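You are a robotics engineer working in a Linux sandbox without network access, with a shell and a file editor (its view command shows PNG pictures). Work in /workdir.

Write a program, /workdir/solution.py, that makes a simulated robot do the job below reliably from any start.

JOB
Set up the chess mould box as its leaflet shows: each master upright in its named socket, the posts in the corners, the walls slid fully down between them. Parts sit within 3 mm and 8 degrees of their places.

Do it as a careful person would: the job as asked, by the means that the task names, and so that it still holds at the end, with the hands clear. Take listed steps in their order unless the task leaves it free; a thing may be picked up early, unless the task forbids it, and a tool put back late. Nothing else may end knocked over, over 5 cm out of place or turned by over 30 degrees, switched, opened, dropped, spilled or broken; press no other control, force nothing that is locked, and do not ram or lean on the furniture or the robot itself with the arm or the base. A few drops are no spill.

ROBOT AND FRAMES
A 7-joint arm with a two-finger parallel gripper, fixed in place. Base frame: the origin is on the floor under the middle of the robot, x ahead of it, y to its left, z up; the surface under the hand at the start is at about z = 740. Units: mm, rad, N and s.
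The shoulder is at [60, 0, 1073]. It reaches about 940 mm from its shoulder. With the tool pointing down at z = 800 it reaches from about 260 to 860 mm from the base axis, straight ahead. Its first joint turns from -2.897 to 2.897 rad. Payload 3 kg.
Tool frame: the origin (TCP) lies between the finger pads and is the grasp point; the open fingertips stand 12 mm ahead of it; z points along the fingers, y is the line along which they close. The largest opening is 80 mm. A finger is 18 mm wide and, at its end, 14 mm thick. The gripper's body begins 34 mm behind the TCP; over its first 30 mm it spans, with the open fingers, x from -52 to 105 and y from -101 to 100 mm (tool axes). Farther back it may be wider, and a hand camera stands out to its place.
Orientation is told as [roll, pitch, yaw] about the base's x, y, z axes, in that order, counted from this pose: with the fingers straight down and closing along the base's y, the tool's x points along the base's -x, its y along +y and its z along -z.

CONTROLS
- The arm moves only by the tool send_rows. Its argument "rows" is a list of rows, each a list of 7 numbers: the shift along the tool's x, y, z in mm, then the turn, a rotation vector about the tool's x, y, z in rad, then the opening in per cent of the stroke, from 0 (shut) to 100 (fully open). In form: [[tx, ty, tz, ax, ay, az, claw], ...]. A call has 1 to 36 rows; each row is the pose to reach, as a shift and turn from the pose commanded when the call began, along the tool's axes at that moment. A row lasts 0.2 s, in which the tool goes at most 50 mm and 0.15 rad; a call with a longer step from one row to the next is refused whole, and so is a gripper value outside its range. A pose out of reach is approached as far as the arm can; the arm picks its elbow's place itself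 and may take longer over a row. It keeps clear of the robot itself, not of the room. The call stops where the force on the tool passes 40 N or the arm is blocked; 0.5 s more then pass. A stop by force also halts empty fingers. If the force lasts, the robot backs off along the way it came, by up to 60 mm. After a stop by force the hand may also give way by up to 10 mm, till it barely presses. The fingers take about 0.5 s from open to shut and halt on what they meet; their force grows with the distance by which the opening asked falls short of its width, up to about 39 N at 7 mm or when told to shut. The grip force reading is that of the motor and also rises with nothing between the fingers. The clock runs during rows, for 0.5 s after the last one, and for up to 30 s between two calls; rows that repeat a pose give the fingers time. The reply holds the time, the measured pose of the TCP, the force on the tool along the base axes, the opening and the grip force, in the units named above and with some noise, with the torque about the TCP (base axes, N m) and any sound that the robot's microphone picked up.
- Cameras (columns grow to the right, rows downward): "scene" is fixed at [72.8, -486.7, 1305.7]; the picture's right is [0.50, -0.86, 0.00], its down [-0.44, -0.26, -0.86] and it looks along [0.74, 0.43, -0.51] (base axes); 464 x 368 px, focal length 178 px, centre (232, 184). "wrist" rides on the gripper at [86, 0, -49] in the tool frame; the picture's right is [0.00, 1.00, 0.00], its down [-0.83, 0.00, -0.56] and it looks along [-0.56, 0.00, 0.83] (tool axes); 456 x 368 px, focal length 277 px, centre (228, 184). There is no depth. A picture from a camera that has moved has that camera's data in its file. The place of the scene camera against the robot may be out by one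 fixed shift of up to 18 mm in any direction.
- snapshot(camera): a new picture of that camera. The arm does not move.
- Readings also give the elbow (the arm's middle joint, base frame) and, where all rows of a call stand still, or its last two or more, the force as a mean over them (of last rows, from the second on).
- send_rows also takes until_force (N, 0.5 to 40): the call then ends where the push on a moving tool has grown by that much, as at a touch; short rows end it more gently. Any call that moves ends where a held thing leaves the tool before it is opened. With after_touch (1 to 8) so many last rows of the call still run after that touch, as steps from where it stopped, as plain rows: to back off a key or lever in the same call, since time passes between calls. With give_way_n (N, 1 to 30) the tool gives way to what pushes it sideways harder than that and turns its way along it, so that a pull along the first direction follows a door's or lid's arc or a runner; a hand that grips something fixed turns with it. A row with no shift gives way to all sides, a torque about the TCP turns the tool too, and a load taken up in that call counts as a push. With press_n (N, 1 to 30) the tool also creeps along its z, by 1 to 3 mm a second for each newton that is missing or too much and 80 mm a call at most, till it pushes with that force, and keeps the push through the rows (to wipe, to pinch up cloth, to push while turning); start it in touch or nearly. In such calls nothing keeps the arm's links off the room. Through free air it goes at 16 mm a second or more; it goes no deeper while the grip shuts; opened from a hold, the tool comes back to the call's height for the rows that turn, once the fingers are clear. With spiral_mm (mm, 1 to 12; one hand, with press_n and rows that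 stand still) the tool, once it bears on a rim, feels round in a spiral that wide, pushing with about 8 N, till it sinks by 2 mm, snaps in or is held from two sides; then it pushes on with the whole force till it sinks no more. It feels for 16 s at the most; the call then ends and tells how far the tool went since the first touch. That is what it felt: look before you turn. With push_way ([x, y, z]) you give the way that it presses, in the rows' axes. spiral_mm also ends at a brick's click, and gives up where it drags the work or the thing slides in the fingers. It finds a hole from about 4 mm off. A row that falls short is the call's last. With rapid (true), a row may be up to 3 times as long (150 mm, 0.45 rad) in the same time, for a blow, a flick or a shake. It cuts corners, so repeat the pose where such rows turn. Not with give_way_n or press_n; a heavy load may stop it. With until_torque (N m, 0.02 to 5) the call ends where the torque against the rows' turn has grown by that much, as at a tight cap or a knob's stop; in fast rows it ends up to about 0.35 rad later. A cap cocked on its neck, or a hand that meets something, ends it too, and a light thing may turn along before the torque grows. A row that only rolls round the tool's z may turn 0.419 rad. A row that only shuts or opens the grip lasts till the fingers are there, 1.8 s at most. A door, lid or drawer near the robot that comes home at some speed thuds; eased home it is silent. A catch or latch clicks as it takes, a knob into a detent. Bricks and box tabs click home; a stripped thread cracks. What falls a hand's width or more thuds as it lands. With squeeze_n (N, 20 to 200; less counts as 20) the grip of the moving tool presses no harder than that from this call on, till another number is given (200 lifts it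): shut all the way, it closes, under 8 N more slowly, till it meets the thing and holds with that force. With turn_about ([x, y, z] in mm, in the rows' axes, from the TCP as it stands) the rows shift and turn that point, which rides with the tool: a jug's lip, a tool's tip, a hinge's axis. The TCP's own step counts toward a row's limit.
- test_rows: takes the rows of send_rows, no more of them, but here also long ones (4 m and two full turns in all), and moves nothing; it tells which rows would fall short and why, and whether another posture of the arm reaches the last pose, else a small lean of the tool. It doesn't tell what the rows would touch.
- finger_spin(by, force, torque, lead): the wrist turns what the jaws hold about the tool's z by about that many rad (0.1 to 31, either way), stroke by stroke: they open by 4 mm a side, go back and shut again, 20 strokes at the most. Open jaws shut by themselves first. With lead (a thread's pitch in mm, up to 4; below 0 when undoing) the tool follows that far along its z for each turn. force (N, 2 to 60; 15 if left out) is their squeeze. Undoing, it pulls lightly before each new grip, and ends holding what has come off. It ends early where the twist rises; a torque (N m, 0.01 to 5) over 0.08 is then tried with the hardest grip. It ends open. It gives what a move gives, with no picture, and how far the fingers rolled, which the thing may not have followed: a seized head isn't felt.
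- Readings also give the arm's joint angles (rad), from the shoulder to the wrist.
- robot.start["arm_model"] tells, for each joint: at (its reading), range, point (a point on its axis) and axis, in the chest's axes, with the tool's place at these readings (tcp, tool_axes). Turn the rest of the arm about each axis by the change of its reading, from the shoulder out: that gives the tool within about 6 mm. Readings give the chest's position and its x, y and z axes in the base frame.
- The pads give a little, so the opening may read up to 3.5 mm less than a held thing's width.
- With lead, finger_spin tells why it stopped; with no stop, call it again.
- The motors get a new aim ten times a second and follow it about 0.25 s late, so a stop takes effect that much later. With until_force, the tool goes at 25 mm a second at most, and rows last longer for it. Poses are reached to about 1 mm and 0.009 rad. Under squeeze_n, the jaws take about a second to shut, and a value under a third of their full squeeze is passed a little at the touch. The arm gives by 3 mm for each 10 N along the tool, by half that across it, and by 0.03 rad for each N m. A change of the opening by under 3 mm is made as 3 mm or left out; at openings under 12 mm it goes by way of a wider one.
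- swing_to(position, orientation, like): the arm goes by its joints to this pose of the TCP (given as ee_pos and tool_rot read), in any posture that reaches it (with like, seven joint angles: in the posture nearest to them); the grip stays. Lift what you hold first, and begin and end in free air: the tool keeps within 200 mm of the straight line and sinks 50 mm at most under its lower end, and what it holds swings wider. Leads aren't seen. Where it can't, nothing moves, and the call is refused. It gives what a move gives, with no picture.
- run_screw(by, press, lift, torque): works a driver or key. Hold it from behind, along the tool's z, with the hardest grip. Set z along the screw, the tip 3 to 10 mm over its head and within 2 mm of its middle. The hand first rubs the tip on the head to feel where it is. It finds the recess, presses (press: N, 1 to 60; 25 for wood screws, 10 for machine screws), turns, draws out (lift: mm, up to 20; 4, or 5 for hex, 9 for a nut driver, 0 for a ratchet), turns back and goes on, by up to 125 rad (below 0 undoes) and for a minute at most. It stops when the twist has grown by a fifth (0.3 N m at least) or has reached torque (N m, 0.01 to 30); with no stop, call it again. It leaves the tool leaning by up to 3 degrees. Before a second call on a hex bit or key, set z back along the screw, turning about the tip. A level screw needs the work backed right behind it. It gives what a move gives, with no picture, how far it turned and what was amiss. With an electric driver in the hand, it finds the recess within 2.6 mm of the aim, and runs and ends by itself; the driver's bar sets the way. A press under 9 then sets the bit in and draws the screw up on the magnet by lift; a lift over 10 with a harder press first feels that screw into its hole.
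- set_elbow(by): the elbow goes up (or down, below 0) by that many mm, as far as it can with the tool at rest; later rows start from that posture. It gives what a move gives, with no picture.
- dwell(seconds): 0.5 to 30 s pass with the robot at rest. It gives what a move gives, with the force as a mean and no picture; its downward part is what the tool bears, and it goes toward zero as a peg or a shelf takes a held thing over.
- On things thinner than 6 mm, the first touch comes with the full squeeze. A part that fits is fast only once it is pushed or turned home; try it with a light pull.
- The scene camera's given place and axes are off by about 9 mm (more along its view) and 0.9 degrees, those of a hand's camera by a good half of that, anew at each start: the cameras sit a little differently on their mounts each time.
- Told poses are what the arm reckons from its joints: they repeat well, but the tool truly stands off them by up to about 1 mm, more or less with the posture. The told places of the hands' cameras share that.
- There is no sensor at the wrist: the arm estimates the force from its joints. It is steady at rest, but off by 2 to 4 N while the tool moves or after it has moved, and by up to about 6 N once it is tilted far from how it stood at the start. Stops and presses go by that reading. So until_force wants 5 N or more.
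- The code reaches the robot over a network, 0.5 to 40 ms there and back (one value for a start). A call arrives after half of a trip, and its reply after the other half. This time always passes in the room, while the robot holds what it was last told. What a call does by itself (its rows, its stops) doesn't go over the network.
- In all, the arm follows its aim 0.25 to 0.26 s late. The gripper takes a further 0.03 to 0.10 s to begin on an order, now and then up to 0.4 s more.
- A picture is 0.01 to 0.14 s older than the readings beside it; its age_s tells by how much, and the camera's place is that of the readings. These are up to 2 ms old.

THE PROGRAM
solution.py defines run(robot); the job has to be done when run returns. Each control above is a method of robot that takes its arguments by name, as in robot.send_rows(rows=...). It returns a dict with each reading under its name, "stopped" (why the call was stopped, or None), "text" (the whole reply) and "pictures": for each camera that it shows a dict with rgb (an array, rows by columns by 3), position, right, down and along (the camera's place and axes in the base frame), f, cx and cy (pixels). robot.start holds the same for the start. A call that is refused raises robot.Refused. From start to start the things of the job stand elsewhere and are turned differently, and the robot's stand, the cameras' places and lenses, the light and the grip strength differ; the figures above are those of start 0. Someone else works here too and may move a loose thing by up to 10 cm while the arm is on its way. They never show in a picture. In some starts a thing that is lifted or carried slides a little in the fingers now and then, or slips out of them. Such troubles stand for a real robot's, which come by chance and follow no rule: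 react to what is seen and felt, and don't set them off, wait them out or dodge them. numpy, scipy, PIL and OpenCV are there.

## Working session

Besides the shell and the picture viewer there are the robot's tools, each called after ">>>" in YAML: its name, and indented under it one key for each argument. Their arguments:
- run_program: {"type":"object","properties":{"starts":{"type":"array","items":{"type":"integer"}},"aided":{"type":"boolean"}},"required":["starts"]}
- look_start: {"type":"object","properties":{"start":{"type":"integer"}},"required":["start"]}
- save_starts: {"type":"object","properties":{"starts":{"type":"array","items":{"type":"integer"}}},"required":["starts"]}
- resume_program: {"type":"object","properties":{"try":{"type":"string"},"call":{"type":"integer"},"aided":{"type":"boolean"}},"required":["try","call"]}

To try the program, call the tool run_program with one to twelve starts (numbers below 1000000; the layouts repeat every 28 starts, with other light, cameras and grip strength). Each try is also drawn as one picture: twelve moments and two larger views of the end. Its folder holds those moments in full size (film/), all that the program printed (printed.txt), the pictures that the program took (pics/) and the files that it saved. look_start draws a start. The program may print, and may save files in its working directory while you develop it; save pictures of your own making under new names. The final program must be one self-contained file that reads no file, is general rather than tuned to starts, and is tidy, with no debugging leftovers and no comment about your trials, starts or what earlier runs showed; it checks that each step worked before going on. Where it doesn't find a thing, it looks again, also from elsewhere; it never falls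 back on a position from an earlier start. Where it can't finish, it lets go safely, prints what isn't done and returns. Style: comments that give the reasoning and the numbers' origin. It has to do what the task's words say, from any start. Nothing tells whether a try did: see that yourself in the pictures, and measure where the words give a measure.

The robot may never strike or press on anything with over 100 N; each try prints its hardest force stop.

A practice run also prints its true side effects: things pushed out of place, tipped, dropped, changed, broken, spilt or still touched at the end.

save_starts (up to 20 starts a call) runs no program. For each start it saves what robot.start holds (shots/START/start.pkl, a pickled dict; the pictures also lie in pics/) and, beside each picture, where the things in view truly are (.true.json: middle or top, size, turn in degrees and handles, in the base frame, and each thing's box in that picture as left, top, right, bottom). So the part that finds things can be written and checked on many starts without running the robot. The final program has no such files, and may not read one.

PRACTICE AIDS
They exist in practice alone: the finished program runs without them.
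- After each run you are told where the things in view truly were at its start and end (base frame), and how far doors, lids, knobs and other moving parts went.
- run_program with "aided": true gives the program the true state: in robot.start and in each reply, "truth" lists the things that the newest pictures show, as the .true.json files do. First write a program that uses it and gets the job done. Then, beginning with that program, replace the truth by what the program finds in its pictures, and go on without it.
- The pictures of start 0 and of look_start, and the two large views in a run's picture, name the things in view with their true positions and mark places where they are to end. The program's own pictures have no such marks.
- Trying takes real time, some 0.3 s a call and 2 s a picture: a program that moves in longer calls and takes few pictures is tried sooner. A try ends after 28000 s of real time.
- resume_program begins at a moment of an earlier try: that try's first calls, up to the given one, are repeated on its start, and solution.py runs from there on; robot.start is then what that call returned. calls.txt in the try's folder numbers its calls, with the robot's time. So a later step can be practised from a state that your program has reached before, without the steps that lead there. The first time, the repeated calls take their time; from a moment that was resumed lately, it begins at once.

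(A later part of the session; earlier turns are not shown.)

```bash
cd /workdir && sed -n 261,520p src/60_job.py
```

```text
        if self.arm.opening < 2:
            raise Dropped('the fingers are empty')
        expected, others = view.tool * self.hold, self.kit.pieces(part)
        part.at(expected)
        if self.arm.opening > 70:               # a wall held by its edges shows its whole face
            if not self.kit.refit(part, [view]):
                raise Dropped('the wall is not where it should be in the fingers')
            pose = min(part.pose, upside_down(part.kind, part.pose), key=lambda pose: angle(pose.R, expected.R))
            self.hold = view.tool.inv() * pose
            return view if np.linalg.norm(pose.p - expected.p) < 3 and angle(pose.R, expected.R) < 1 else None
        if part.kind in WALLS and foot_shift(part.kind, expected, view, 3, others) is not None:
            return view
        pose, share = pose_in_hand(part.kind, expected, view, others)
        foot = CORNERS[part.kind][CORNERS[part.kind][:, 2] < 1]
        moved = np.linalg.norm(pose(foot) - expected(foot), axis=1).max()
        if moved < (4.5 if part.kind in WALLS else 2.5) and share > 0.3:        # the fit's own scatter
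            return view
        print(f'the {part.kind} has moved in the fingers')
        self.sure = self.sure and share > 0.55 and moved < 12 and part.kind not in WALLS
        self.hold = view.tool.inv() * pose
        part.at(pose)
        return None

    def route_to(self, target):
        points = np.vstack([hand_points(self.arm.opening), self.hold(SKINS[self.part.kind])])
        return Relief(self.kit.pieces(self.part), 6).route(self.arm, points, self.arm.tool, target * self.hold.inv())

    def carry(self, target):
        """Takes the part to just over this pose, looking at it on the way. Gives the last picture,
        or None if the part has moved in the fingers."""
        arm, route, unseen = self.arm, self.route_to(target), 30
        if not route:
            raise Trouble('there is no free way')
        for pose in route:
            step = np.linalg.norm(pose.p - arm.tool.p) + angle(pose.R, arm.tool.R)
            if step > 2:
                arm.ease(pose)
                unseen += step
            if unseen > 35 and pose is not route[-1]:
                if not self.check_hold():
                    return None
                unseen = 0
        return self.check_hold()

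    def lower(self, tool, beyond):
        """Goes down to this pose and a little beyond, until the part bears. Gives the height that was left."""
        self.arm.move(tool.shifted(-beyond * UP), 15, guard=7)
        return self.arm.frame(self.arm.measured.p)[2] - tool.p[2]

    def let_go(self):
        part, self.part = self.part, None
        part.at(self.arm.tool * self.hold)
        self.arm.grip(min(max(self.arm.opening, WIDTH[part.kind]) + 8, 80))
        return part

    def seat(self, target):
        """Puts a master into its socket or a post into its hole."""
        arm, kit = self.arm, self.kit
        view = self.carry(Pose([*target.p[:2], 6], target.R))
        if not view:
            return
        if not kit.check_base(view):
            raise Trouble('the base is not where it was')
        tool = kit.base * target * self.hold.inv()
        arm.ease(tool.shifted((3 - target.p[2]) * UP))
        if self.lower(tool, 3) > 2.5:           # it stands on the rim
            arm.send([arm.tool] * 30, press_n=10, spiral_mm=3)
            self.check_hold()                   # the hand also sinks if the part gives way in the fingers
            if self.part.pose.p[2] - target.p[2] > 2.5 or self.part.pose.tilt > 5:
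                raise Trouble(f'the {self.part.kind} does not go in')
        self.finish(target)

    def finish(self, target):
        """Lets go, backs off and looks whether the part stays in its place."""
        part = self.let_go()
        part.at(self.kit.base * target)
        self.kit.rise()
        view = self.kit.look()
        self.kit.check_base(view)
        if not self.kit.refit(part, [view]):
            part.pose = None
            raise Trouble(f'the {part.kind} is not in its place')
        if part.kind == 'king':
            self.kit.read_cross(part)

    def slide_in(self, slot):
        """Raises a wall outside its two posts, brings it over them and slides it down their slots."""
        arm, kit, half = self.arm, self.kit, CORNERS[self.part.kind][:, 0].max()
        out = unit(slot.p * [1, 1, 0])
        if not self.carry(slot.shifted(36 * out + 3 * UP)):
            return
        # Leaning in by 6 degrees, a wall that slips here comes to rest against the posts.
        leaning = Rotation.from_rotvec(np.radians(6) * np.cross(out, UP)).as_matrix() @ slot.R
        for height in (5, 45, POST_TOP_Z + 6):
            away = 15.5 + (POST_TOP_Z - height) * np.tan(np.radians(6))
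            arm.ease(Pose(slot.p + away * out + height * UP, leaning) * self.hold.inv())
            if not self.check_hold():
                return
        near = np.sign((self.hold.R.T @ [1, 0, 0])[0])          # the end that the camera sees

        def entering(along, depth, raised):
            """The tool with the wall's near corner this deep in its slot and the far one raised."""
            corner = np.array([near * half, 0, 0])
            wall = Pose().nudged([near * along, 0, POST_TOP_Z - depth, 0, near * raised / (2 * half), 0], corner)
            return kit.base * slot * wall * self.hold.inv()

        arm.ease(entering(-2, -3, 8))
        view = self.check_hold()
        if not view:
            return
        if not kit.check_base(view):
            raise Trouble('the base is not where it was')
        # The slots are 1 mm wider and the gap 1 mm longer than the wall. The near corner goes in first, with
        # room to spare, and is pushed to the back of its slot, so that the far corner clears the other post.
        for along, depth, raised in ((-2, -3, 8), (-2, 4, 8), (1.5, 4, 8), (1.5, 5, 0), (0, 7, 0), (0, 16, 0)):
            arm.ease(entering(along, depth, raised), 15)
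        if not self.check_hold():               # a corner on top of a post swings the wall before it is felt
            return
        arm.move(entering(0, POST_TOP_Z - 5, 0), 25, guard=15)
        if self.lower(entering(0, POST_TOP_Z, 0), 3) > 2.5:
            raise Trouble('the wall does not go down')
        self.finish(slot)

    def free_spot(self, R, goal, wide, narrow):
        """The nearest bare place, on the board or in front of it, where the held part can rest in this
        attitude and be gripped again. Of the two reliefs, the wide one keeps it well away from other things."""
        kind, body = self.part.kind, SKINS[self.part.kind] @ R.T
        rest = Pose(-body[:, 2].min() * UP, R)
        tool = rest * self.hold.inv()
        floor = wide.floor(np.vstack([rest(SKINS[kind]), tool(hand_points(min(self.arm.opening + 8, 80)))]))[::3, ::3]
        x, y = wide.CORNER[:, None, None] + 6 * wide.CELL * np.indices(floor.shape)
        free = (floor <= ground(x, y) + 0.1) & (ground(x, y) < 0)
        for dx, dy in box(*zip(body.min(0)[:2] - 8, body.max(0)[:2] + 8), (0,))[:, :2]:
            free &= (ground(x + dx, y + dy) == ground(x, y)) & (x + dx > BENCH_X + 90) & (abs(y + dy) < BOARD_Y[1])
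        places = np.dstack([x, y, ground(x, y)])[free]
        places = places[self.arm.spans(tool.p + places, tool.R) > 3]
        places = places[np.argsort(np.linalg.norm(places - self.part.pose.p, axis=1))]
        for place in places[np.unique(np.arange(len(places) ** 0.5).astype(int) ** 2)]:      # ever more thinly
            if self.next_grip(kind, rest.shifted(place), tool.shifted(place), goal, narrow):
                return rest.shifted(place)
        return None

    def resting_place(self, goal):
        """Where and how to put the held part down so that the next grip brings it nearer to its place."""
        pose, reliefs = self.arm.tool * self.hold, [Relief(self.kit.pieces(self.part), margin) for margin in (14, 2)]
        for R in resting_attitudes(self.part.kind, pose, self.arm.tool, self.taken @ self.hold.R):
            spots = filter(None, (self.free_spot(turn('z', yaw) @ R, goal, *reliefs) for yaw in range(0, 360, 20)))
            for spot in sorted(spots, key=lambda spot: np.linalg.norm(spot.p - pose.p) + angle(spot.R, pose.R))[:5]:
                if self.route_to(spot.shifted(6 * UP)):
                    return spot
        raise Trouble('there is no room to put the part down')

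    def set_down(self, goal):
        """Puts the part down so that it can be gripped anew."""
        arm, kit, spot = self.arm, self.kit, self.resting_place(goal)
        if not self.carry(spot.shifted(6 * UP)):
            return
        tool = spot * self.hold.inv()
        self.lower(tool, 15)
        part = self.let_go()
        part.at(spot)
        if on_faces(part.kind, spot, tool):
            lengthwise = ways([6, 0.5, 0], [1, 0, 0.2], spot.R)         # the fingers have settled the rest
            part.at(fit(part.kind, spot, [kit.look()], lengthwise, (14, 8, 4, 2, 2), kit.pieces(part))[0])
            grip = self.next_grip(part.kind, part.pose, tool, goal, Relief(kit.pieces(part), 2))
            self.take(part, grip or Grip(arm.tool, WIDTH[part.kind], False))
        else:
            kit.rise(30)
            kit.survey(spot.p)

    def deliver(self, goal):
        """Brings the held part to its place or, failing that, puts it down again."""
        for _ in range(8):
            if not self.part:
                return
            kind = self.part.kind
            target = self.sure and self.destination(kind, goal, self.hold, Relief(self.kit.pieces(self.part), 2))
            try:
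                if not target:
                    self.set_down(goal)
                elif kind in WALLS:
                    self.slide_in(target)
                else:
                    self.seat(target)
            except Trouble as trouble:
                if isinstance(trouble, Dropped) or not self.part:
                    raise
                print(f'{trouble}; putting the {kind} down')
                self.sure = False
                self.check_hold()
        if self.part:
            raise Trouble('the part could not be put down in a good place')

    def abandon(self):
        """Frees the hand after a mishap, lowering first whatever it may still hold."""
        if self.part:
            if self.arm.opening > 2:
                self.lower(self.arm.tool, self.arm.tool(hand_points(20))[:, 2].min() - BOARD_Z)
            part = self.let_go()
            part.pose = None
        self.kit.rise()

    def open_steps(self):
        return [(kind, goal) for kind, goal in STEPS if not self.kit.placed(kind, goal)]

    def advance(self):
        """Works on the first step that is not done."""
        kind, goal = self.open_steps()[0]
        loose = [part for part in self.kit.loose() if part.kind == kind]
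        if not loose:
            raise Trouble(f'the {kind} is missing')
        loose.sort(key=lambda part: np.linalg.norm(part.pose.p))
        part = next((part for part in loose if self.grip_for(part, goal)), None)
        if part:
            self.pick(part, goal)
            self.deliver(goal)
        else:
            self.drag(loose[0])

    def work(self):
        self.kit.find_board()
        self.kit.take_stock()
        for _ in range(ROUNDS):
            try:
                if not self.open_steps():
                    self.kit.survey([0, 0])
                    if not self.open_steps():
                        return
                self.advance()
            except Trouble as trouble:
                print(f'{trouble}; looking again')
                where = self.arm.tool.p
                self.abandon()
                self.kit.recover(where)


def run(robot):
    job = Job(robot)
    for step in (job.work, job.abandon):        # whatever happens, the hand ends empty and clear
        try:
            step()
        except (Trouble, robot.Refused) as trouble:
            print(f'giving up: {trouble}')
    left = [kind for kind, _ in job.open_steps()]
    print('not done: ' + ', '.join(left) if left else 'the mould box is set up')
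```

```bash
cd /workdir && cat src/20_vision.py src/25_search.py
```

```text
# ------------------------------------------------------------------------------ seeing

# Where the hand camera is said to sit in the tool's frame (from the robot's data sheet).
MOUNT = Pose([86.0, 0.0, -49.3], np.array([[0, 1, 0], [-0.8269, 0, -0.5623], [-0.5623, 0, 0.8269]]).T)


def fingers(opening):
    """Both fingers as convex pieces in the tool's frame: the pad and the slanted link above it."""
    pad = box((-9, 9), (0, 14), (-10, 12))
    link = np.vstack([box((-9, 9), (1, 14), (-9,)), box((-12, 12), (18, 42), (-40,))])
    return [(piece + [0, opening / 2, 0]) * [1, side, 1] for piece in (pad, link) for side in (1, -1)]


class View:
    """A picture with its camera. `frame` maps the robot's frame to the one that is worked in."""

    def __init__(self, picture, frame=Pose(), correction=Pose(), opening=None):
        u, _, v = np.linalg.svd(np.array([picture['right'], picture['down'], picture['along']]).T)
        self.told = frame * Pose(picture['position'], u @ v)
        self.camera = self.told * correction
        self.tool = self.told * MOUNT.inv()
        self.f, self.centre = picture['f'], np.array([picture['cx'], picture['cy']]) - 0.5
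        self.rgb = np.asarray(picture['rgb'], np.float32)
        self.hand = [] if opening is None else [self.tool(piece) for piece in fingers(opening)]
        self.looks_like = {}

    def project(self, points, camera=None):
        camera = camera or self.camera
        local = (points - camera.p) @ camera.R
        return local[..., :2] / np.maximum(local[..., 2:], 1.0) * self.f + self.centre

    def depth(self, points):
        return (points - self.camera.p) @ self.camera.R[:, 2]

    def nearest(self, pieces):
        """For each pixel, how near the hand or one of these convex pieces comes to the camera."""
        image = np.full(self.rgb.shape[:2], 1e4, np.float32)
        for piece in sorted(self.hand + pieces, key=lambda piece: -self.depth(piece).mean()):
            if self.depth(piece).min() > 5:
                hull = cv2.convexHull(np.rint(self.project(piece)).astype(np.int32))
                cv2.fillConvexPoly(image, hull, float(self.depth(piece).mean()))
        image = cv2.erode(image, np.ones((5, 5)))
        image[:3] = image[-3:] = image[:, :3] = image[:, -3:] = 0
        return image


def sample(image, uv):
    """The image's values at these pixel positions; zero outside."""
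    shape = uv.shape[:-1]
    flat = np.asarray(uv, np.float32).reshape(-1, 2)
    rows = np.resize(flat, (len(flat) // 1024 + 1, 1024, 2))
    values = cv2.remap(image, rows, None, cv2.INTER_LINEAR)
    return values.reshape(-1, *image.shape[2:])[:len(flat)].reshape(*shape, *image.shape[2:])


def along_edges(view, starts, ends, spacing):
    """Points about `spacing` pixels apart on these lines, with the lines' normals in the picture."""
    step = view.project(ends) - view.project(starts)
    length = np.minimum(np.linalg.norm(step, axis=1), 600)
    total = np.cumsum(length)
    ticks = np.arange(spacing / 2, total[-1], spacing)
    k = np.searchsorted(total, ticks)
    left = (total[k] - ticks) / length[k]
    before, after = (1 - left) * view.depth(starts)[k].clip(5), left * view.depth(ends)[k].clip(5)
    part = before / (before + after)            # evenly spaced in the picture, not in the room
    return starts[k] + part[:, None] * (ends - starts)[k], unit(step[k])[:, ::-1] * [1, -1], k


def outline(view, pieces, spacing):
    """Points on the silhouette of these convex pieces, and its outward normals in the picture."""
    flat = [view.project(piece).astype(np.float32) for piece in pieces]
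    hulls = [cv2.convexHull(uv, returnPoints=False)[:, 0] for uv in flat]
    starts = np.vstack([piece[hull] for piece, hull in zip(pieces, hulls)])
    ends = np.vstack([piece[np.roll(hull, -1)] for piece, hull in zip(pieces, hulls)])
    points, normals, _ = along_edges(view, starts, ends, spacing)
    beyond = view.project(points) + 0.4 * normals
    free = np.ones(len(points), bool)
    for uv, hull in zip(flat, hulls):
        a = uv[hull]
        out = (np.roll(a, -1, 0) - a)[:, ::-1] * [1, -1]
        free &= (beyond @ out.T > (a * out).sum(1)).any(1)
    return points[free], normals[free]


def rectangle(x, y, half_x, half_y, z):
    return np.array([(x + a * half_x, y + b * half_y, z) for a, b in ((1, 1), (1, -1), (-1, -1), (-1, 1))])


# The base's rim, its four holes and its yellow label, which is the only one brighter inside.
BASE_MARKS = np.array([rectangle(0, 0, BASE_X, BASE_Y, 0)]
                      + [rectangle(a * POST_X, b * POST_Y, 10.4, 10.4, 0) for a in (1, -1) for b in (1, -1)]
                      + [rectangle(-68, 0, 5.1, 30.1, 0.9)])


def base_marks(view, pose):
    """The base's edges; their normals point from dark to bright."""
    starts, ends = pose(BASE_MARKS.reshape(-1, 3)), pose(np.roll(BASE_MARKS, -1, 1).reshape(-1, 3))
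    points, normals, k = along_edges(view, starts, ends, 4.0)
    facing = (np.cross(UP, ends - starts)[k] * (view.camera.p - points)).sum(1) > 0
    keep = ~((k < 4) & facing)          # where the side shows, the rim is dark on dark
    normals[k >= 20] *= -1
    return points[keep], normals[keep]


# On one face of a post: the two lips of its slot and the two halves of its top edge.
CREASES = np.array([[(10, side * 3, 86.6), end] for side in (1, -1) for end in ((10, side * 3, 12), (10, side * 10, 86.6))])


def marks(view, kind, pose):
    """Points on the edges that the thing should show, with their normals in the picture."""
    if kind == 'base':
        return base_marks(view, pose)
    pieces = [pose(piece) for piece in SHAPES[kind]]
    for piece in pieces:                # what is sunk into the base does not show
        piece[:, 2] = np.maximum(piece[:, 2], ground(*pose.p[:2]) if pose.tilt < 10 else TABLE_Z)
    found = [outline(view, pieces, 3.0)]
    for face in (spun(pose, spin) for spin in (0, 90, 180, 270) if kind == 'post'):
        if unit(view.camera.p - face([10, 0, 44])) @ face.R[:, 0] > 0.25:
            found.append(along_edges(view, face(CREASES[:, 0]), face(CREASES[:, 1]), 4.0)[:2])
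    return map(np.vstack, zip(*found))


def nearest_edges(view, uv, normals, window, kind):
    """Offsets along the normals to the likeliest edge within the window, and how clear it is."""
    s = np.arange(-window - 3, window + 3.1, 0.5)
    line = uv[:, None] + normals[:, None] * s[:, None]
    aside = normals[:, None, ::-1] * [1, -1]
    colours = (sample(view.rgb, line - aside) + sample(view.rgb, line) + sample(view.rgb, line + aside)) / 3
    slope = 2 * ndimage.gaussian_filter1d(colours, 1.3, axis=1, order=1)
    if kind == 'base':
        strength = np.maximum(slope.mean(2), 0)
        warm = np.log((colours[..., 0] + 5) / (colours[..., 2] + 5))     # wood is warm even in shadow
        fitting = np.clip((0.42 - np.roll(warm, 5, 1)) / 0.2, 0.03, 1)
    else:
        strength, fitting = np.sqrt((slope ** 2).mean(2)), 0.7
        if kind != 'post':              # close up, a post mirrors the wood, so its colour tells nothing
            like = sample(view.looks_like[kind], line)
            fitting = np.clip(0.3 + np.roll(like, 4, 1) - 0.8 * np.roll(like, -4, 1), 0.03, 1)
    peak = (strength >= np.roll(strength, 1, 1)) & (strength > np.roll(strength, -1, 1)) & (abs(s) <= window)
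    merit = peak * fitting * strength ** 2 / (strength ** 2 + 25)
    i = (merit * np.exp(-0.5 * (s / window) ** 2)).argmax(1).clip(1, len(s) - 2)
    a, b, c = (strength[np.arange(len(i)), i + d] for d in (-1, 0, 1))
    offset = s[i] + 0.25 * np.clip((a - c) / np.minimum(a - 2 * b + c, -1e-6), -2, 2)
    return offset, merit[np.arange(len(i)), i]


def match_edges(view, kind, pose, window, nearest):
    """The visible model points, their normals, the edges found for them and those edges' merits."""
    points, normals = marks(view, kind, pose)
    uv = view.project(points)
    seen = (view.depth(points) > 5) & (sample(nearest, uv) > view.depth(points) - 3)
    offset, merit = nearest_edges(view, uv[seen], normals[seen], window, kind)
    return pose.inv()(points[seen]), normals[seen], uv[seen] + offset[:, None] * normals[seen], merit


def solve(misfit, x, weight, scale):
    """Robust least squares; x is in standard deviations, which keeps unseen directions at zero."""
    slopes = np.array([(misfit(x + 1e-3 * e) - misfit(x)) / 1e-3 for e in np.eye(len(x))]).T
    for _ in range(4):
        r = misfit(x)
        w = weight / (1 + (r / scale) ** 2) / scale ** 2
        x = x - np.linalg.solve(slopes.T * w @ slopes + np.eye(len(x)), slopes.T * w @ r + x)
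    return x


# Ways in which a fit may move a thing: twists (shift, rotation vector), each one standard deviation long.
def ways(shift, rotation, axes=np.eye(3)):
    twists = np.zeros((6, 6))
    twists[:3, :3], twists[3:, 3:] = axes * shift, axes * np.radians(rotation)
    return twists[:, twists.any(0)]


def misfits(views, matches, pose, correction=None):
    return np.concatenate([((view.project(pose(points), correction and view.told * correction) - uv) * normals).sum(1)
                           for view, (points, normals, uv, _) in zip(views, matches)])


def agreement(pose, views, matches, window):
    """For each visible point of the model, from 0 to 1: does the picture have the right edge there?"""
    merit = np.concatenate([match[3] for match in matches])
    return np.exp(-1.33 * (misfits(views, matches, pose) / window) ** 2) * np.minimum(merit / 0.4, 1)


def fit(kind, pose, views, twists, windows=(6, 4, 2, 2), others=(), about=None):
    """Moves the model onto the pictures' edges. Gives its pose and the share of its outline that agrees."""
    about = pose([0, 0, HEIGHT.get(kind, 0) / 2]) if about is None else about
    nearest = [view.nearest(list(others)) for view in views]
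    x = np.zeros(twists.shape[1])
    for window in windows:
        matches = [match_edges(view, kind, pose.nudged(twists @ x, about), window, near)
                   for view, near in zip(views, nearest)]
        merit = np.concatenate([match[3] for match in matches])
        if len(merit) < 15:
            return pose, 0.0
        x = solve(lambda x: misfits(views, matches, pose.nudged(twists @ x, about)), x, merit, window / 4)
    pose = pose.nudged(twists @ x, about)
    share = agreement(pose, views, matches, 2).mean()
    if kind not in ('base', 'post'):
        inside = [sample(view.looks_like[kind], uv - 2.5 * normals) for view, (_, normals, uv, _) in zip(views, matches)]
        share *= min(1, 0.2 + 1.5 * np.concatenate(inside).mean())
    return pose, float(share)


def match_plan(view, guess, yaws, reach, cell, half):
    """Correlates a rough plan of the board with the picture, laid flat. Gives the score and the board."""
    def grid(margin):
        return np.meshgrid(*[np.arange(-h - margin, h + margin + 0.1, cell) for h in half], indexing='ij')

    x, y = grid(0)
    table = (80, 100, 85)
    plan = np.full((*x.shape, 3), table, np.float32)
    plan[(x > BOARD_X[0]) & (x < BOARD_X[1]) & (abs(y) < BOARD_Y[1])] = (210, 175, 125)
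    plan[(abs(x) < BASE_X) & (abs(y) < BASE_Y)] = (62, 62, 68)
    plan[(abs(x + 68) < 5) & (abs(y) < 30)] = (200, 160, 50)
    plan[(abs(abs(x) - POST_X) < 10) & (abs(abs(y) - POST_Y) < 10)] = (35, 35, 38)
    plan[(abs(abs(x) - 44) < 3) & (abs((y + 23) % 46 - 23) < 12) & (abs(y) < 69)] = (115, 115, 118)   # lettering
    plan[(abs(x - 10) < 60) & (y < -150) & (y > -335)] = (185, 115, 60)
    x, y = grid(reach)
    results = []
    for yaw in yaws:
        pose = guess * Pose(R=turn('z', yaw))
        uv = view.project(pose(np.dstack([x, y, np.zeros(x.shape)]))).astype(np.float32)
        flat = cv2.remap(view.rgb, uv, None, cv2.INTER_LINEAR, borderValue=table)
        _, score, _, (j, i) = cv2.minMaxLoc(cv2.matchTemplate(flat, plan, cv2.TM_CCOEFF_NORMED))
        results.append((score, pose * Pose([i * cell - reach, j * cell - reach, 0])))
    return max(results, key=lambda result: result[0])


def calibrate(close_views, all_views, base):
    """The base's pose and the camera's true seat on the hand, from pictures taken all round the base."""
    spread = np.array([20, 20, 8, 1e-3, 1e-3, 0.1, 7, 7, 7, 0.012, 0.012, 0.012])

    def unpack(x):
        return base.nudged((x * spread)[:6], base.p), Pose().nudged((x * spread)[6:], np.zeros(3))

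    def adjust(x, views, matches, scale):
        merit = np.concatenate([match[3] for match in matches])
        return solve(lambda x: misfits(views, matches, *unpack(x)), x, merit, scale)

    # Until the seat is known, each picture puts the base somewhere else, so each finds its own edges.
    views, matches = [], []
    for view in close_views:
        _, own = match_plan(view, base, (-3, -1.5, 0, 1.5, 3), 30, 2, (74, 88))
        own, share = fit('base', own, [view], ways([5, 5, 8], [0.6, 0.6, 2]), (9, 6, 4, 2, 2))
        if share > 0.4:
            views.append(view)
            matches.append(match_edges(view, 'base', own, 2, view.nearest([])))
    if len(views) < 3:
        return None
    x = adjust(adjust(np.zeros(12), views, matches, 20), views, matches, 1)
    for window in (5, 3, 2):
        for view in all_views:
            view.camera = view.told * unpack(x)[1]
        matches = [match_edges(view, 'base', unpack(x)[0], window, view.nearest([])) for view in all_views]
        x = adjust(x, all_views, matches, window / 4)
    return unpack(x)


# Each material runs from its shaded to its lit colour: log red/green, log blue/green and log
# brightness, all against the base's grey, which takes out the camera's cast and gain. The
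# first number is the spread in hue. The posts are metal and mirror the wood.
BACKGROUNDS = [(0.025, (0.23, -0.33, -0.3), (0.17, -0.31, 0.3), (0.13, -0.27, 0.75)),      # board
               (0.03, (-0.05, -0.16, -0.4), (-0.08, -0.13, 0.1), (-0.08, -0.12, 0.35)),    # table
               (0.03, (0.03, -0.04, -1.0), (0.02, -0.02, -0.4), (0.0, 0.0, 0.0)),          # base
               (0.04, (0.22, -0.24, -0.8), (0.3, -0.3, -0.4), (0.3, -0.38, 0.1))]          # racks and cleats
PLASTIC = (0.07, (0.44, -0.48, -0.4), (0.48, -0.58, 0.0), (0.35, -0.42, 0.3))
COLOURS = {'long': PLASTIC, 'short': PLASTIC,
           'post': (0.035, (0.09, -0.15, -0.6), (0.11, -0.19, 0.1), (0.09, -0.17, 0.45), (0.02, -0.03, 0.4)),
           'king': (0.035, (0.14, -0.21, -0.05), (0.05, -0.1, 0.55), (0.02, -0.06, 1.05)),
           'pawn': (0.03, (0.11, -0.16, -0.3), (0.03, -0.04, 0.15), (0.0, 0.01, 0.4), (0.0, 0.01, 0.65)),
           'queen': (0.08, (0.5, -0.13, -0.65), (0.77, -0.14, 0.0), (0.6, -0.07, 0.35)),
           'bishop': (0.05, (-0.04, 0.09, -0.5), (-0.19, 0.29, 0.0), (-0.25, 0.34, 0.45)),
           'rook': (0.07, (-0.16, -0.31, -0.55), (-0.42, -0.36, 0.0), (-0.37, -0.32, 0.4)),
           'knight': (0.07, (0.25, -0.38, -0.45), (0.32, -0.58, -0.2), (0.24, -0.85, 0.2), (0.17, -0.87, 0.6))}


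class Palette:
    """Tells, pixel by pixel, how much more a colour is like a part's than like any background's."""
    LOW, STEP, CELLS = np.array([-0.7, -1.2, -1.1]), np.array([0.02, 0.02, 0.1]), (85, 85, 24)

    def __init__(self, view, base):
        x, y = np.meshgrid(np.arange(-60.0, 60, 3), np.arange(-70.0, 70, 3))
        self.grey = np.median(sample(view.rgb, view.project(base(np.c_[x.ravel(), y.ravel(), 0 * x.ravel()]))), 0)
        cells = self.LOW + self.STEP * np.indices(self.CELLS).reshape(3, -1).T

        def likeness(spread, *colours):
            line = np.vstack([np.linspace(a, b, 6) for a, b in zip(colours, colours[1:])])
            return np.max([(1 + (((cells - c) / [spread, spread, 0.12]) ** 2).sum(1) / 6) ** -4.5 for c in line], 0)

        rest = np.max([likeness(*colour) for colour in BACKGROUNDS], 0) + 0.01
        own = {kind: likeness(*colour) for kind, colour in COLOURS.items()}
        vivid = np.max([own[kind] for kind in ('long', 'queen', 'rook', 'knight')], 0)
        # The walls are translucent, and take on some of the colour behind them.
        self.tables = {kind: (like / (like + rest + vivid * (vivid > like) * (kind not in WALLS))).astype(np.float32)
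                       for kind, like in own.items()}

    def sort(self, rgb):
        r, g, b = np.log((cv2.GaussianBlur(rgb, (0, 0), 0.8) + 10) / (self.grey + 10)).transpose(2, 0, 1)
        index = np.rint((np.dstack([r - g, b - g, (r + g + b) / 3]) - self.LOW) / self.STEP).astype(int)
        cell = np.ravel_multi_index(tuple(index.transpose(2, 0, 1)), self.CELLS, mode='clip')
        return {kind: table[cell] for kind, table in self.tables.items()}


# Directions spread evenly over the sphere, about 12 degrees apart.
_z, _a = np.linspace(-0.997, 0.997, 300), np.arange(300) * np.pi * (3 - 5 ** 0.5)
DIRECTIONS = np.c_[np.sqrt(1 - _z ** 2) * np.cos(_a), np.sqrt(1 - _z ** 2) * np.sin(_a), _z]


@functools.lru_cache(maxsize=None)
def silhouettes(kind):
    """For each direction, points just inside and just outside the silhouette, from the part's middle."""
    found = []
    for direction in DIRECTIONS:
        right = unit(np.cross(UP, direction))
        lower = np.cross(-direction, right)
        view = View(dict(position=300 * direction, right=right, down=lower, along=-direction,
                         f=300, cx=0, cy=0, rgb=0))
        points, normals = outline(view, [piece - HEIGHT[kind] / 2 * UP for piece in SHAPES[kind]], 2.0)
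        pick = np.linspace(0, len(points) - 1, 40).astype(int)
        points, normals = points[pick], normals[pick] @ [right, lower]
        found.append([points - 2 * normals, points + 2.5 * normals])
    return np.array(found, np.float32)


def coverage(kind, middles, rotations, views, images):
    """For many poses at once: how well the part's colour fills the silhouette and stops at it."""
    total = 0
    for view, image in zip(views, images):
        toward = np.einsum('nij,ni->nj', rotations, view.camera.p - middles)
        points = silhouettes(kind)[(toward @ DIRECTIONS.T).argmax(1)].reshape(len(middles), -1, 3)
        values = sample(image, view.project(points @ rotations.transpose(0, 2, 1) + middles[:, None]))
        total = total + values[:, :40].mean(1) - 0.7 * values[:, 40:].mean(1)
    return total / len(views)


def colour_evidence(kind, views, others):
    """Per picture: above zero where it shows the part's colour, and zero where something known is."""
    return [np.where(view.nearest(others) < 1e4, 0, view.looks_like[kind] - 0.25).astype(np.float32) for view in views]


def anneal(kind, middles, rotations, twists, views, images):
    """Keeps the best poses and shakes them ever less. Gives a few distinct ones, the best first."""
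    rng = np.random.default_rng(0)
    for size in (5, 4, 3, 2.5, 2, 1.5, 1, 0.7, 0):
        blurred = [cv2.GaussianBlur(image, (0, 0), 0.3 + 0.4 * size) for image in images]
        best = np.argsort(-coverage(kind, middles, rotations, views, blurred))[:200]
        noise = size * rng.normal(size=(1600, twists.shape[1])) @ twists.T
        noise[:200] = 0
        middles = np.tile(middles[best], (8, 1)) + noise[:, :3]
        rotations = Rotation.from_rotvec(noise[:, 3:]).as_matrix() @ np.tile(rotations[best], (8, 1, 1))
    poses = []
    for middle, R in zip(middles[:200], rotations):
        pose = Pose(middle - HEIGHT[kind] / 2 * R[:, 2], R)
        if len(poses) < 4 and all(np.linalg.norm(pose.p - other.p) > 8 for other in poses):
            poses.append(pose)
    return poses


def search(kind, views, others, around, radius, upright):
    """Likely poses of a part within the radius, standing or in any attitude."""
    rng = np.random.default_rng(0)
    images = colour_evidence(kind, views, others)
    x, y = np.mgrid[-radius:radius:4, -radius:radius:4].reshape(2, -1) + np.reshape(around[:2], (2, 1))
    x, y = x[x < LEAFLET_X + 20], y[x < LEAFLET_X + 20]
    heights = [HEIGHT[kind] / 2] if upright else [3, 10, 18, 27, 38, 50]
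    middles = np.vstack([np.c_[x, y, ground(x, y) + height] for height in heights])
    blurred = [cv2.GaussianBlur(image, (0, 0), 6 if kind in WALLS else 2) for image in images]
    evidence = sum(sample(image, view.project(middles)) for view, image in zip(views, blurred))
    middles = middles[np.argsort(-evidence)[:400 if kind in SOCKETS else 1200]]
    count = 24000 if kind in WALLS or not upright else 4000
    middles = middles[rng.integers(len(middles), size=count)]
    turns = rng.uniform(0, 360, (count, 3))
    # Most things that have fallen stand or lie; some lean.
    turns[:, 1] = 0 if upright else np.choose(rng.integers(4, size=count), [0, 90, 95, turns[:, 1] / 2.6])
    if kind in WALLS:
        turns[:, 2] = 90 * (turns[:, 2] < 300)
    twists = ways([0.7, 0.7, 0], [0, 0, 2]) if upright else ways([0.7, 0.7, 0.4], [2, 2, 2])
    return anneal(kind, middles, Rotation.from_euler('ZYZ', turns, degrees=True).as_matrix(), twists, views, images)


def best_fit(kind, poses, views, twists, others, windows=(5, 3, 2)):
    return max((fit(kind, pose, views, twists, windows, others) for pose in poses), key=lambda result: result[1])


def foot_shift(kind, pose, view, window, others):
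    """The hand's camera sees a held wall edge-on, so all that shows sharply is where its foot ends. Gives the
    shift along the wall that brings the model's foot to that edge; None if there is none within the window."""
    toward = np.sign((view.camera.p - pose.p) @ pose.R[:, 0]) * pose.R[:, 0]
    points = pose([(0, y, 0) for y in np.linspace(-1.4, 1.4, 5)]) + CORNERS[kind][:, 0].max() * toward
    uv = view.project(points)
    step = view.project(points + toward) - uv
    offset, merit = nearest_edges(view, uv, unit(step), window, kind)
    hidden = sample(view.nearest(others), uv) < view.depth(points) - 3
    if hidden.any() or np.median(merit) < 0.15 or np.ptp(offset) > 2:
        return None
    return toward * np.median(offset) / np.linalg.norm(step[2])


def pose_in_hand(kind, expected, view, others):
    """Where a held part is, and its share. One picture can't tell a shift along the line of sight, so the
    plainest account is kept unless another is clearly better: it sits still, it slid down, or it swung."""
    nearest, tool = view.nearest(others), view.tool
    sliding = ways([0, 0.4, 1], [0.3, 1.0 * (kind in WALLS), 0.3], tool.R)

    def support(pose, window=2):                # a sum, for a slid post agrees everywhere but at its ends
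        return (agreement(pose, [view], [match_edges(view, kind, pose, window, nearest)], window) - 0.5).sum()

    def refined(poses, window, twists):
        poses = sorted(poses, key=lambda pose: -support(pose, window))[:4]
        fits = [fit(kind, pose, [view], twists, (window + 2, 3, 2, 2), others, tool.p) for pose in poses]
        return max(fits, key=lambda result: support(result[0]))

    pose, share = refined([expected], 2, sliding)
    slid = refined([pose.shifted(-depth * UP) for depth in np.arange(2, 40, 1.5)], 2, sliding)
    if support(slid[0]) > support(pose) + 10:
        pose, share = slid
    if share < 0.6 or kind in WALLS and share < 0.8:
        swung = refined([expected.shifted(-depth * UP).nudged([0, 0, 0, *swing * tool.R[:, 1]], tool.p)
                         for depth in range(0, 25, 4) for swing in np.radians(np.arange(-45, 46, 3))],
                        5, ways([2, 0.4, 3], [0.3, 3, 0.3], tool.R))
        if swung[1] > share + 0.15:
            return swung
    return pose, share


def spin_of_cross(pose, views):
    """The king turned so that its cross runs along the pictures' edges. Each picture may be a pixel off."""
    shifts = np.mgrid[-1.5:1.6:0.5, -1.5:1.6:0.5].reshape(2, -1).T[:, None]

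    def agreement(view, pose):
        points, normals = outline(view, [pose(piece) for piece in CROSS], 1.0)
        uv = view.project(points) + shifts
        across, along = (((sample(view.rgb, uv + 0.8 * way) - sample(view.rgb, uv - 0.8 * way)) ** 2).sum(2)
                         for way in (normals, normals[:, ::-1] * [1, -1]))
        return ((across - along) / (across + along + 100)).mean(1).max()
    return max((spun(pose, spin) for spin in range(0, 180, 2)), key=lambda pose: sum(agreement(view, pose) for view in views))
```

```bash
cd /workdir && cat ed.py dev.py t2.py t4.py sc.sh scen.py sl.sh mkres.py | cut -c1-260
```

```text
def sub(p,*pairs):
    p='/workdir/'+p; s=open(p).read()
    for a,b in zip(pairs[::2],pairs[1::2]):
        assert a in s,(p,a)
        s=s.replace(a,b)
    open(p,'w').write(s)
def between(p,a,b,new):
    p='/workdir/'+p; s=open(p).read(); i=s.index(a); j=s.index(b,i+1) if b else len(s)
    open(p,'w').write(s[:i]+new+s[j:])
import glob,pickle,time,json,sys
for _f in sorted(glob.glob('/workdir/src/[1-8]*.py')): exec(compile(open(_f).read(),_f,'exec'))
from PIL import Image
np.set_printoptions(suppress=True,precision=2,linewidth=170)
STARTS=[1,4,7,13,14,20,24,26]
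def ld(s,n): return pickle.load(open(f'/workdir/runs/012_start{s}/{n}.pkl','rb'))
def true_frame(s):
    T=json.load(open(glob.glob(f'/workdir/shots/{s%28}/**/*scene.true.json',recursive=True)[0]))['things']
    ws=[t for t in T if 'wall' in t['name']]; psi=ws[0]['yaw']; O=np.mean([t['centre'] for t in ws],0)+turn('z',psi)@[0,242.5,0]; O[2]=765
    B=Pose(O,turn('z',psi))
    return B,[(next(k for k in COLOURS if k in t['name']),B.inv()*Pose([*t['centre'][:2],749],turn('z',t['yaw']))) for t in T if any(k in t['name'] for k in COLOURS)]
def draw(view,things,scale=1,hand=False):
    im=cv2.resize(view.rgb.astype(np.uint8),None,fx=scale,fy=scale,interpolation=cv2.INTER_CUBIC)
    for k,p in things:
        X=list(marks(view,k,p))[0]
        for u in (view.project(X)+.5)*scale-.5:
            if abs(u).max()<5000: cv2.circle(im,tuple(np.rint(u).astype(int).tolist()),int(scale>2),(255,0,255),-1)
    if hand:
        for h in view.hand: cv2.polylines(im,[cv2.convexHull(np.rint((view.project(h)+.5)*scale-.5).astype(np.int32))],True,(0,255,255))
    return im[::-1,::-1]
def sheet(ims,cols,name='v/a.png'):
    ims=list(ims); ims+=[ims[0]*0]*(-len(ims)%cols)
    Image.fromarray(np.vstack([np.hstack(ims[i:i+cols]) for i in range(0,len(ims),cols)])).save('/workdir/'+name)
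def setup(s):
    B,things=true_frame(s); b,c=[Pose(*p) for p in pickle.load(open('/workdir/cal.pkl','rb'))[s]]; F=(B*b).inv()
    def V(n):
        v=View(ld(s,n)['pictures']['wrist'],F,c,80 if n[0] in 'cmw' and len(n)==2 else 30 if n[:4] in('long','shor') else 44)
        if 'Palette' in globals() and n!='c2': v.looks_like=pal.sort(v.rgb)
        return v
    if 'Palette' in globals(): pal=Palette(V('c2'),Pose())
    return V,things
def mask(v,pieces):
    m=np.zeros(v.rgb.shape[:2],np.uint8)
    for p in pieces:
        if v.depth(p).min()>5: cv2.fillConvexPoly(m,cv2.convexHull(np.rint(v.project(p)).astype(np.int32)),1)
    return m
def rp(run,n):
    """replay picture n of a run: view, kit-like parts list, dict"""
    d=pickle.load(open(sorted(glob.glob(f'/workdir/runs/{run}*/p{n:03d}.pkl'),key=len)[0],'rb'))
    v=View(d['pic'],Pose(*d['frame']),Pose(*d['corr']),d['opening'])
    if d['grey'] is not None:
        key=tuple(d['grey'])
        if key not in _pals:
            fake=View(d['pic']); fake.rgb=np.ones_like(fake.rgb)*d['grey']; fake.project=lambda p:np.zeros((len(p),2))+50
            _pals[key]=Palette(fake,Pose())
        v.looks_like=_pals[key].sort(v.rgb)
    parts=[(k,p and Pose(*p)) for k,p in d['parts']]
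    return v,parts,d
_pals={}
def pcs(parts,but=None): return [p(x) for i,(k,p) in enumerate(parts) if p and i!=but for x in SOLIDS[k]]

def crop(v,things,pt,w=60,h=50,sc=4):
    im=draw(v,things,sc)[::-1,::-1]; u=(v.project(np.array([pt]))[0]*sc).astype(int)
    im=np.pad(im,((900,900),(900,900),(0,0))); u+=900
    return im[u[1]-h*sc:u[1]+h*sc,u[0]-w*sc:u[0]+w*sc][::-1,::-1]

def state(run,n):
    """an offline Job with the state saved with picture n"""
    class R: start=dict(ee_pos=[400,0,1000],tool_rot=[0,0,0],opening=80)
    v,parts,d=rp(run,n); job=Job(R); job.arm.frame=Pose(*d['frame']); job.arm.aim=job.arm.frame.inv()*Pose(*d['aim']); job.arm.opening=d['opening']; job.kit.base=Pose(*d['base'])
    for q,(k,p) in zip(job.kit.parts,parts):
        if p: q.at(p)
    if d['held'] is not None: job.part=job.kit.parts[d['held']]; job.hold=Pose(*d['hold']); job.taken=job.arm.tool.R
    return job
def plan(job,part,goal,o=''):
    arm,kit,kind=job.arm,job.kit,part.kind; g=None; t=time.time()
    for step in range(9):
        g=g or job.grip_for(part,goal)
        if not g:
            rel=Relief(kit.pieces(part),2)
            for shift,tool in itertools.product(job.strokes(part,rel),job.touches(part,rel)):
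                if all(job.allows(rel,tool.shifted(s*shift),0) for s in np.linspace(1,0,17)): break
            else: o+=' NODRAG'; break
            o+=' drag(%.0f,%.0f y%.0f t%.0f)'%(*shift[:2],arm.yaw(tool),180-tool.tilt); p=part.pose.shifted(shift); p=levelled(kind,p) if kind not in SOCKETS else p
            part.at(p.shifted(-Relief(kit.pieces(part),0).clearance(p(SKINS[kind]))*UP)); continue
        o+=' grip(y%.0f t%.0f%s)'%(arm.yaw(g.tool),180-g.tool.tilt,'' if g.useful else '!')
        if g.useful and stands(kind,part.pose): o+=' OK'; break
        pose=upside_down(kind,part.pose) if kind in WALLS and part.pose.R[:,2]@g.tool.R[:,2]>.1 else part.pose
        job.part=part; job.hold=g.tool.inv()*pose; job.taken=g.tool.R; arm.aim=arm.frame.inv()*g.tool; arm.opening=g.width
        try: spot=job.resting_place(goal)
        except Trouble: o+=' NOSPOT'; break
        r=job.route_to(spot.shifted(6*UP)); tool=spot*job.hold.inv()
        o+=' ->(%.0f,%.0f t%.0f tool y%.0f t%.0f zmax%.0f)'%(*spot.p[:2],spot.tilt,arm.yaw(tool),180-tool.tilt,max((q*job.hold)(CORNERS[kind])[:,2].min() for q in r))
        part.at(spot if spot.tilt>30 else stood_up(spot)); g=job.next_grip(kind,part.pose,tool,goal,Relief(kit.pieces(part),2)) if on_faces(kind,spot,tool) else None
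    return o+' %.0fs'%(time.time()-t)
from dev import *
# offline feasibility of all grips and routes in all layouts
class R: start=dict(ee_pos=[400,0,1000],tool_rot=[0,0,0],opening=80)
for s in map(int,sys.argv[1:]) if sys.argv[1:] else range(28):
    B,things=true_frame(s); job=Job(R); job.arm.frame=B.inv(); kit=job.kit
    for k,p in things:
        p=p if k in WALLS else spun(p,90)
        next(q for q in kit.parts if q.kind==k and not q.pose).at(p)
    miss=[q.kind for q in kit.parts if not q.pose]
    out=[]
    for k,goal in STEPS:
        loose=sorted([q for q in kit.parts if q.kind==k and q.pose and not any(q is kit.placed(*st) for st in STEPS)],key=lambda q:np.linalg.norm(q.pose.p))
        if not loose: continue
        part=loose[0]; g=job.grip_for(part,goal)
        o='%s:%s'%(k[:2],'NONE' if not g else '%.0f/%.0f%s'%(job.arm.yaw(g[0]),180-g[0].tilt,'' if g[2] else '!!'))
        if g and g[2] and k in WALLS:
            hold=g[0].inv()*part.pose; t=job.destination(k,goal,hold,Relief(kit.pieces(part),2))
            t=t.shifted(36*unit(t.p*[1,1,0])+3*UP)
            try:
                r=Relief(kit.pieces(part),6).route(job.arm,np.vstack([hand_points(5),hold(SKINS[k])]),g[0],t*hold.inv())
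                o+='>%.0f z%.0f L%.0f'%(job.arm.yaw(r[-1]),max((p*hold).p[2] for p in r),sum(np.linalg.norm(a.p-b.p) for a,b in zip(r,r[1:])))
            except Trouble: o+=' NOWAY'
        if k in WALLS or not o.endswith('0/0'): out.append(o)
        part.at(goal)
    print(s,'%.0f %.0f'%(heading(B.R[:,0]),np.hypot(*B.p[:2])),' '.join(o for o in out if o[:2] in('lo','sh') or not o.endswith('/0')),miss or '',flush=True)
from dev import *
# offline: plan the recovery of fallen parts
class R: start=dict(ee_pos=[400,0,1000],tool_rot=[0,0,0],opening=80)
rng=np.random.default_rng(int(sys.argv[1]))
for trial in range(int(sys.argv[2])):
    s=int(rng.choice([0,1,4,13,21,22,2,3])); kind=sys.argv[3+trial%(len(sys.argv)-3)]
    B,things=true_frame(s); job=Job(R); arm=job.arm; arm.frame=B.inv(); kit=job.kit
    for k,p in things: next(q for q in kit.parts if q.kind==k and not q.pose).at(p if k in WALLS else spun(p,90))
    skip=rng.integers(sum(k==kind for k,_ in STEPS))
    for k,goal in STEPS:
        part=min([q for q in kit.loose() if q.kind==k],key=lambda q:np.linalg.norm(q.pose.p))
        if k==kind:
            if not skip: break
            skip-=1
        part.at(goal)
    g=job.grip_for(part,goal); job.part=part; job.hold=g.tool.inv()*part.pose; arm.aim=B*g.tool; arm.opening=g.width
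    t=job.destination(kind,goal,job.hold,Relief(kit.pieces(part),2)); end=t.shifted(36*unit(t.p*[1,1,0])+3*UP) if kind in WALLS else Pose([*t.p[:2],6],t.R)
    route=job.route_to(end); job.part=None
    part.pose=None; rel=Relief(kit.pieces(),1)
    for _ in range(3000):
        k=rng.integers(len(route)-1); q=arm.between(route[k],route[k+1],rng.uniform())*job.hold
        Rr=turn('z',rng.normal()*12)@q.R@turn('z',rng.choice([0,180]) if kind in WALLS else rng.uniform(0,360)*(kind!='post'))@turn('x',90 if kind in WALLS+('post',) else 99)
        if kind=='post': Rr=turn('z',rng.uniform(0,360))@Rr
        x,y=q.p[:2]+rng.normal(size=2)*8+Rr[:2,2]*8
        p=Pose([x,y,ground(x,y)-(SKINS[kind]@Rr.T)[:,2].min()],Rr); P=p(SKINS[kind])
        if rel.clearance(P)>-.1 and ground(*p([0,0,HEIGHT[kind]/2])[:2])==ground(x,y): break
    else: continue
    part.at(p); print(plan(job,part,goal,'%d %s (%.0f,%.0f,%.0f):'%(s,kind,*p([0,0,HEIGHT[kind]/2]))),flush=True)
#!/bin/bash
# sc.sh RUN KIND NTH STOP SEED "DROPS": build a resume scenario starting before the NTH pick of KIND; prints the call to resume at
cd /workdir; l=$(grep "PICK $2" runs/$1/log.txt | sed -n "$3p"); c=$(echo "$l" | sed -E 's/^\[[0-9]+ c([0-9]+).*/\1/'); p=$(echo "$l" | sed -E 's/^\[[0-9]+ c[0-9]+ p([0-9]+).*/\1/')
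python3 mkres.py $1 $((p+1)) >/dev/null; printf "_stop_after($4); _RNG=np.random.default_rng($5); _DROPS=$6\n" > s1.py; ./build.sh debug.py res.py scen.py s1.py; echo resume $1 call $c

# practice: topple the carried part at random points of its real route, to exercise the recovery
ROUNDS=150
def _stop_after(n):
    f=Job.open_steps
    Job.open_steps=lambda s:[st for st in f(s) if any(st[1] is t[1] for t in STEPS[:n])]
def _dropper(name):
    f=getattr(Job,name)
    def g(job,target):
        arm,kit,kind=job.arm,job.kit,job.part.kind
        if not _DROPS.get(kind): return f(job,target)
        how=_DROPS[kind].pop(0); _S['rec']=0; tilt={'long':9,'short':9,'post':22}.get(kind,50)
        out=unit(target.p*[1,1,0]); end=target.shifted(36*out+3*UP) if kind in WALLS else Pose([*target.p[:2],6],target.R)
        route=job.route_to(end); L=np.cumsum([0]+[np.linalg.norm((a.p-b.p)[:2]) for a,b in zip(route,route[1:])])
        stop=min(how,1)*L[-1]
        for k,pose in enumerate(route):
            if L[k]>stop+.01: arm.ease(arm.between(route[k-1],pose,(stop-L[k-1])/(L[k]-L[k-1]))); break
            if np.linalg.norm(pose.p-arm.tool.p)+angle(pose.R,arm.tool.R)>2: arm.ease(pose)
        if how>1:
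            leaning=Rotation.from_rotvec(np.radians(6)*np.cross(out,UP)).as_matrix()@target.R
            for h in (5,how): arm.ease(Pose(target.p+(15.5+(76-h)*.105)*out+h*UP,leaning)*job.hold.inv())
        else:
            rel=Relief(kit.pieces(job.part),2); p=arm.tool*job.hold
            for _ in range(200):
                a=_RNG.choice([0,180]) if kind in WALLS else _RNG.uniform(0,360); ax=p.R@turn('z',a)[:,0]
                q=p.nudged([0,0,0,*np.radians(tilt)*ax],p.p); q=q.shifted(max(0,1-rel.clearance(q(SKINS[kind])))*UP); t=q*job.hold.inv()
                if q.p[2]<p.p[2]+14 and job.allows(rel,t,70): arm.move(arm.tool.shifted((q.p[2]-p.p[2])*UP),40); arm.ease(t); break
            else: print('SCENARIO no tilt')
        print('SCENARIO drop',kind,how,_fmt(arm.tool*job.hold))
        job.part.at(arm.tool*job.hold); arm.grip(70 if how<=1 else 24); arm.move(arm.tool.shifted(50*UP),100); arm.grip(0)
        raise Dropped('harness')
    setattr(Job,name,g)
_dropper('seat'); _dropper('slide_in')
_rec=Kit.recover
def recover(self,around):
    _S['rec']=_S.get('rec',0)+1
    if _S['rec']>6: raise _S['job'].arm.robot.Refused('practice limit')
    _rec(self,around)
Kit.recover=recover
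#!/bin/bash
grep -v "hold True\|END\|  base\|WRIST\|as much as was asked\|SURVEY\|lower left -\?[01]\.\|   cross" runs/$1*/log.txt | sed -E 's/^\[[0-9]+ /[/; s/ +/ /g' | cut -c1-150 | sed -n "${2:-1},${3:-80}p"
"""mkres.py RUN PIC -> res.py : practice harness that seeds the kit from a saved picture's state (for resume_program)"""
import sys,pickle,glob,numpy as np
d=pickle.load(open(sorted(glob.glob(f'/workdir/runs/{sys.argv[1]}*/p{int(sys.argv[2]):03d}.pkl'),key=len)[0],'rb'))
L=lambda p:p and (np.array(p[0]).tolist(),np.array(p[1]).tolist())
st=dict(frame=L(d['frame']),corr=L(d['corr']),grey=np.array(d['grey']).tolist(),base=L(d['base']),parts=[L(p) for k,p in d['parts']],hold=L(d['hold']),held=d['held'])
open('/workdir/res.py','w').write(f'''
_ST={st!r}
_fb=Kit.find_board
def _seed(self):
    Kit.find_board=_fb
    self.arm.frame,self.arm.correction,self.base=Pose(*_ST['frame']),Pose(*_ST['corr']),Pose(*_ST['base'])
    fake=View(dict(position=[0,0,0],right=[1,0,0],down=[0,1,0],along=[0,0,1],f=1,cx=0,cy=0,rgb=np.ones((99,99,3))*_ST['grey'])); fake.project=lambda p:np.zeros((len(p),2))+50
    self.palette=Palette(fake,Pose())
    for p,q in zip(self.parts,_ST['parts']):
        if q: p.at(Pose(*q))
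Kit.find_board=_seed
Kit.take_stock=lambda self: (_scenario(_S['job']) if '_scenario' in globals() else None, self.find_missing())
''')
print('calls',d['calls'],'held',d['held'],'opening',d['opening'])
```

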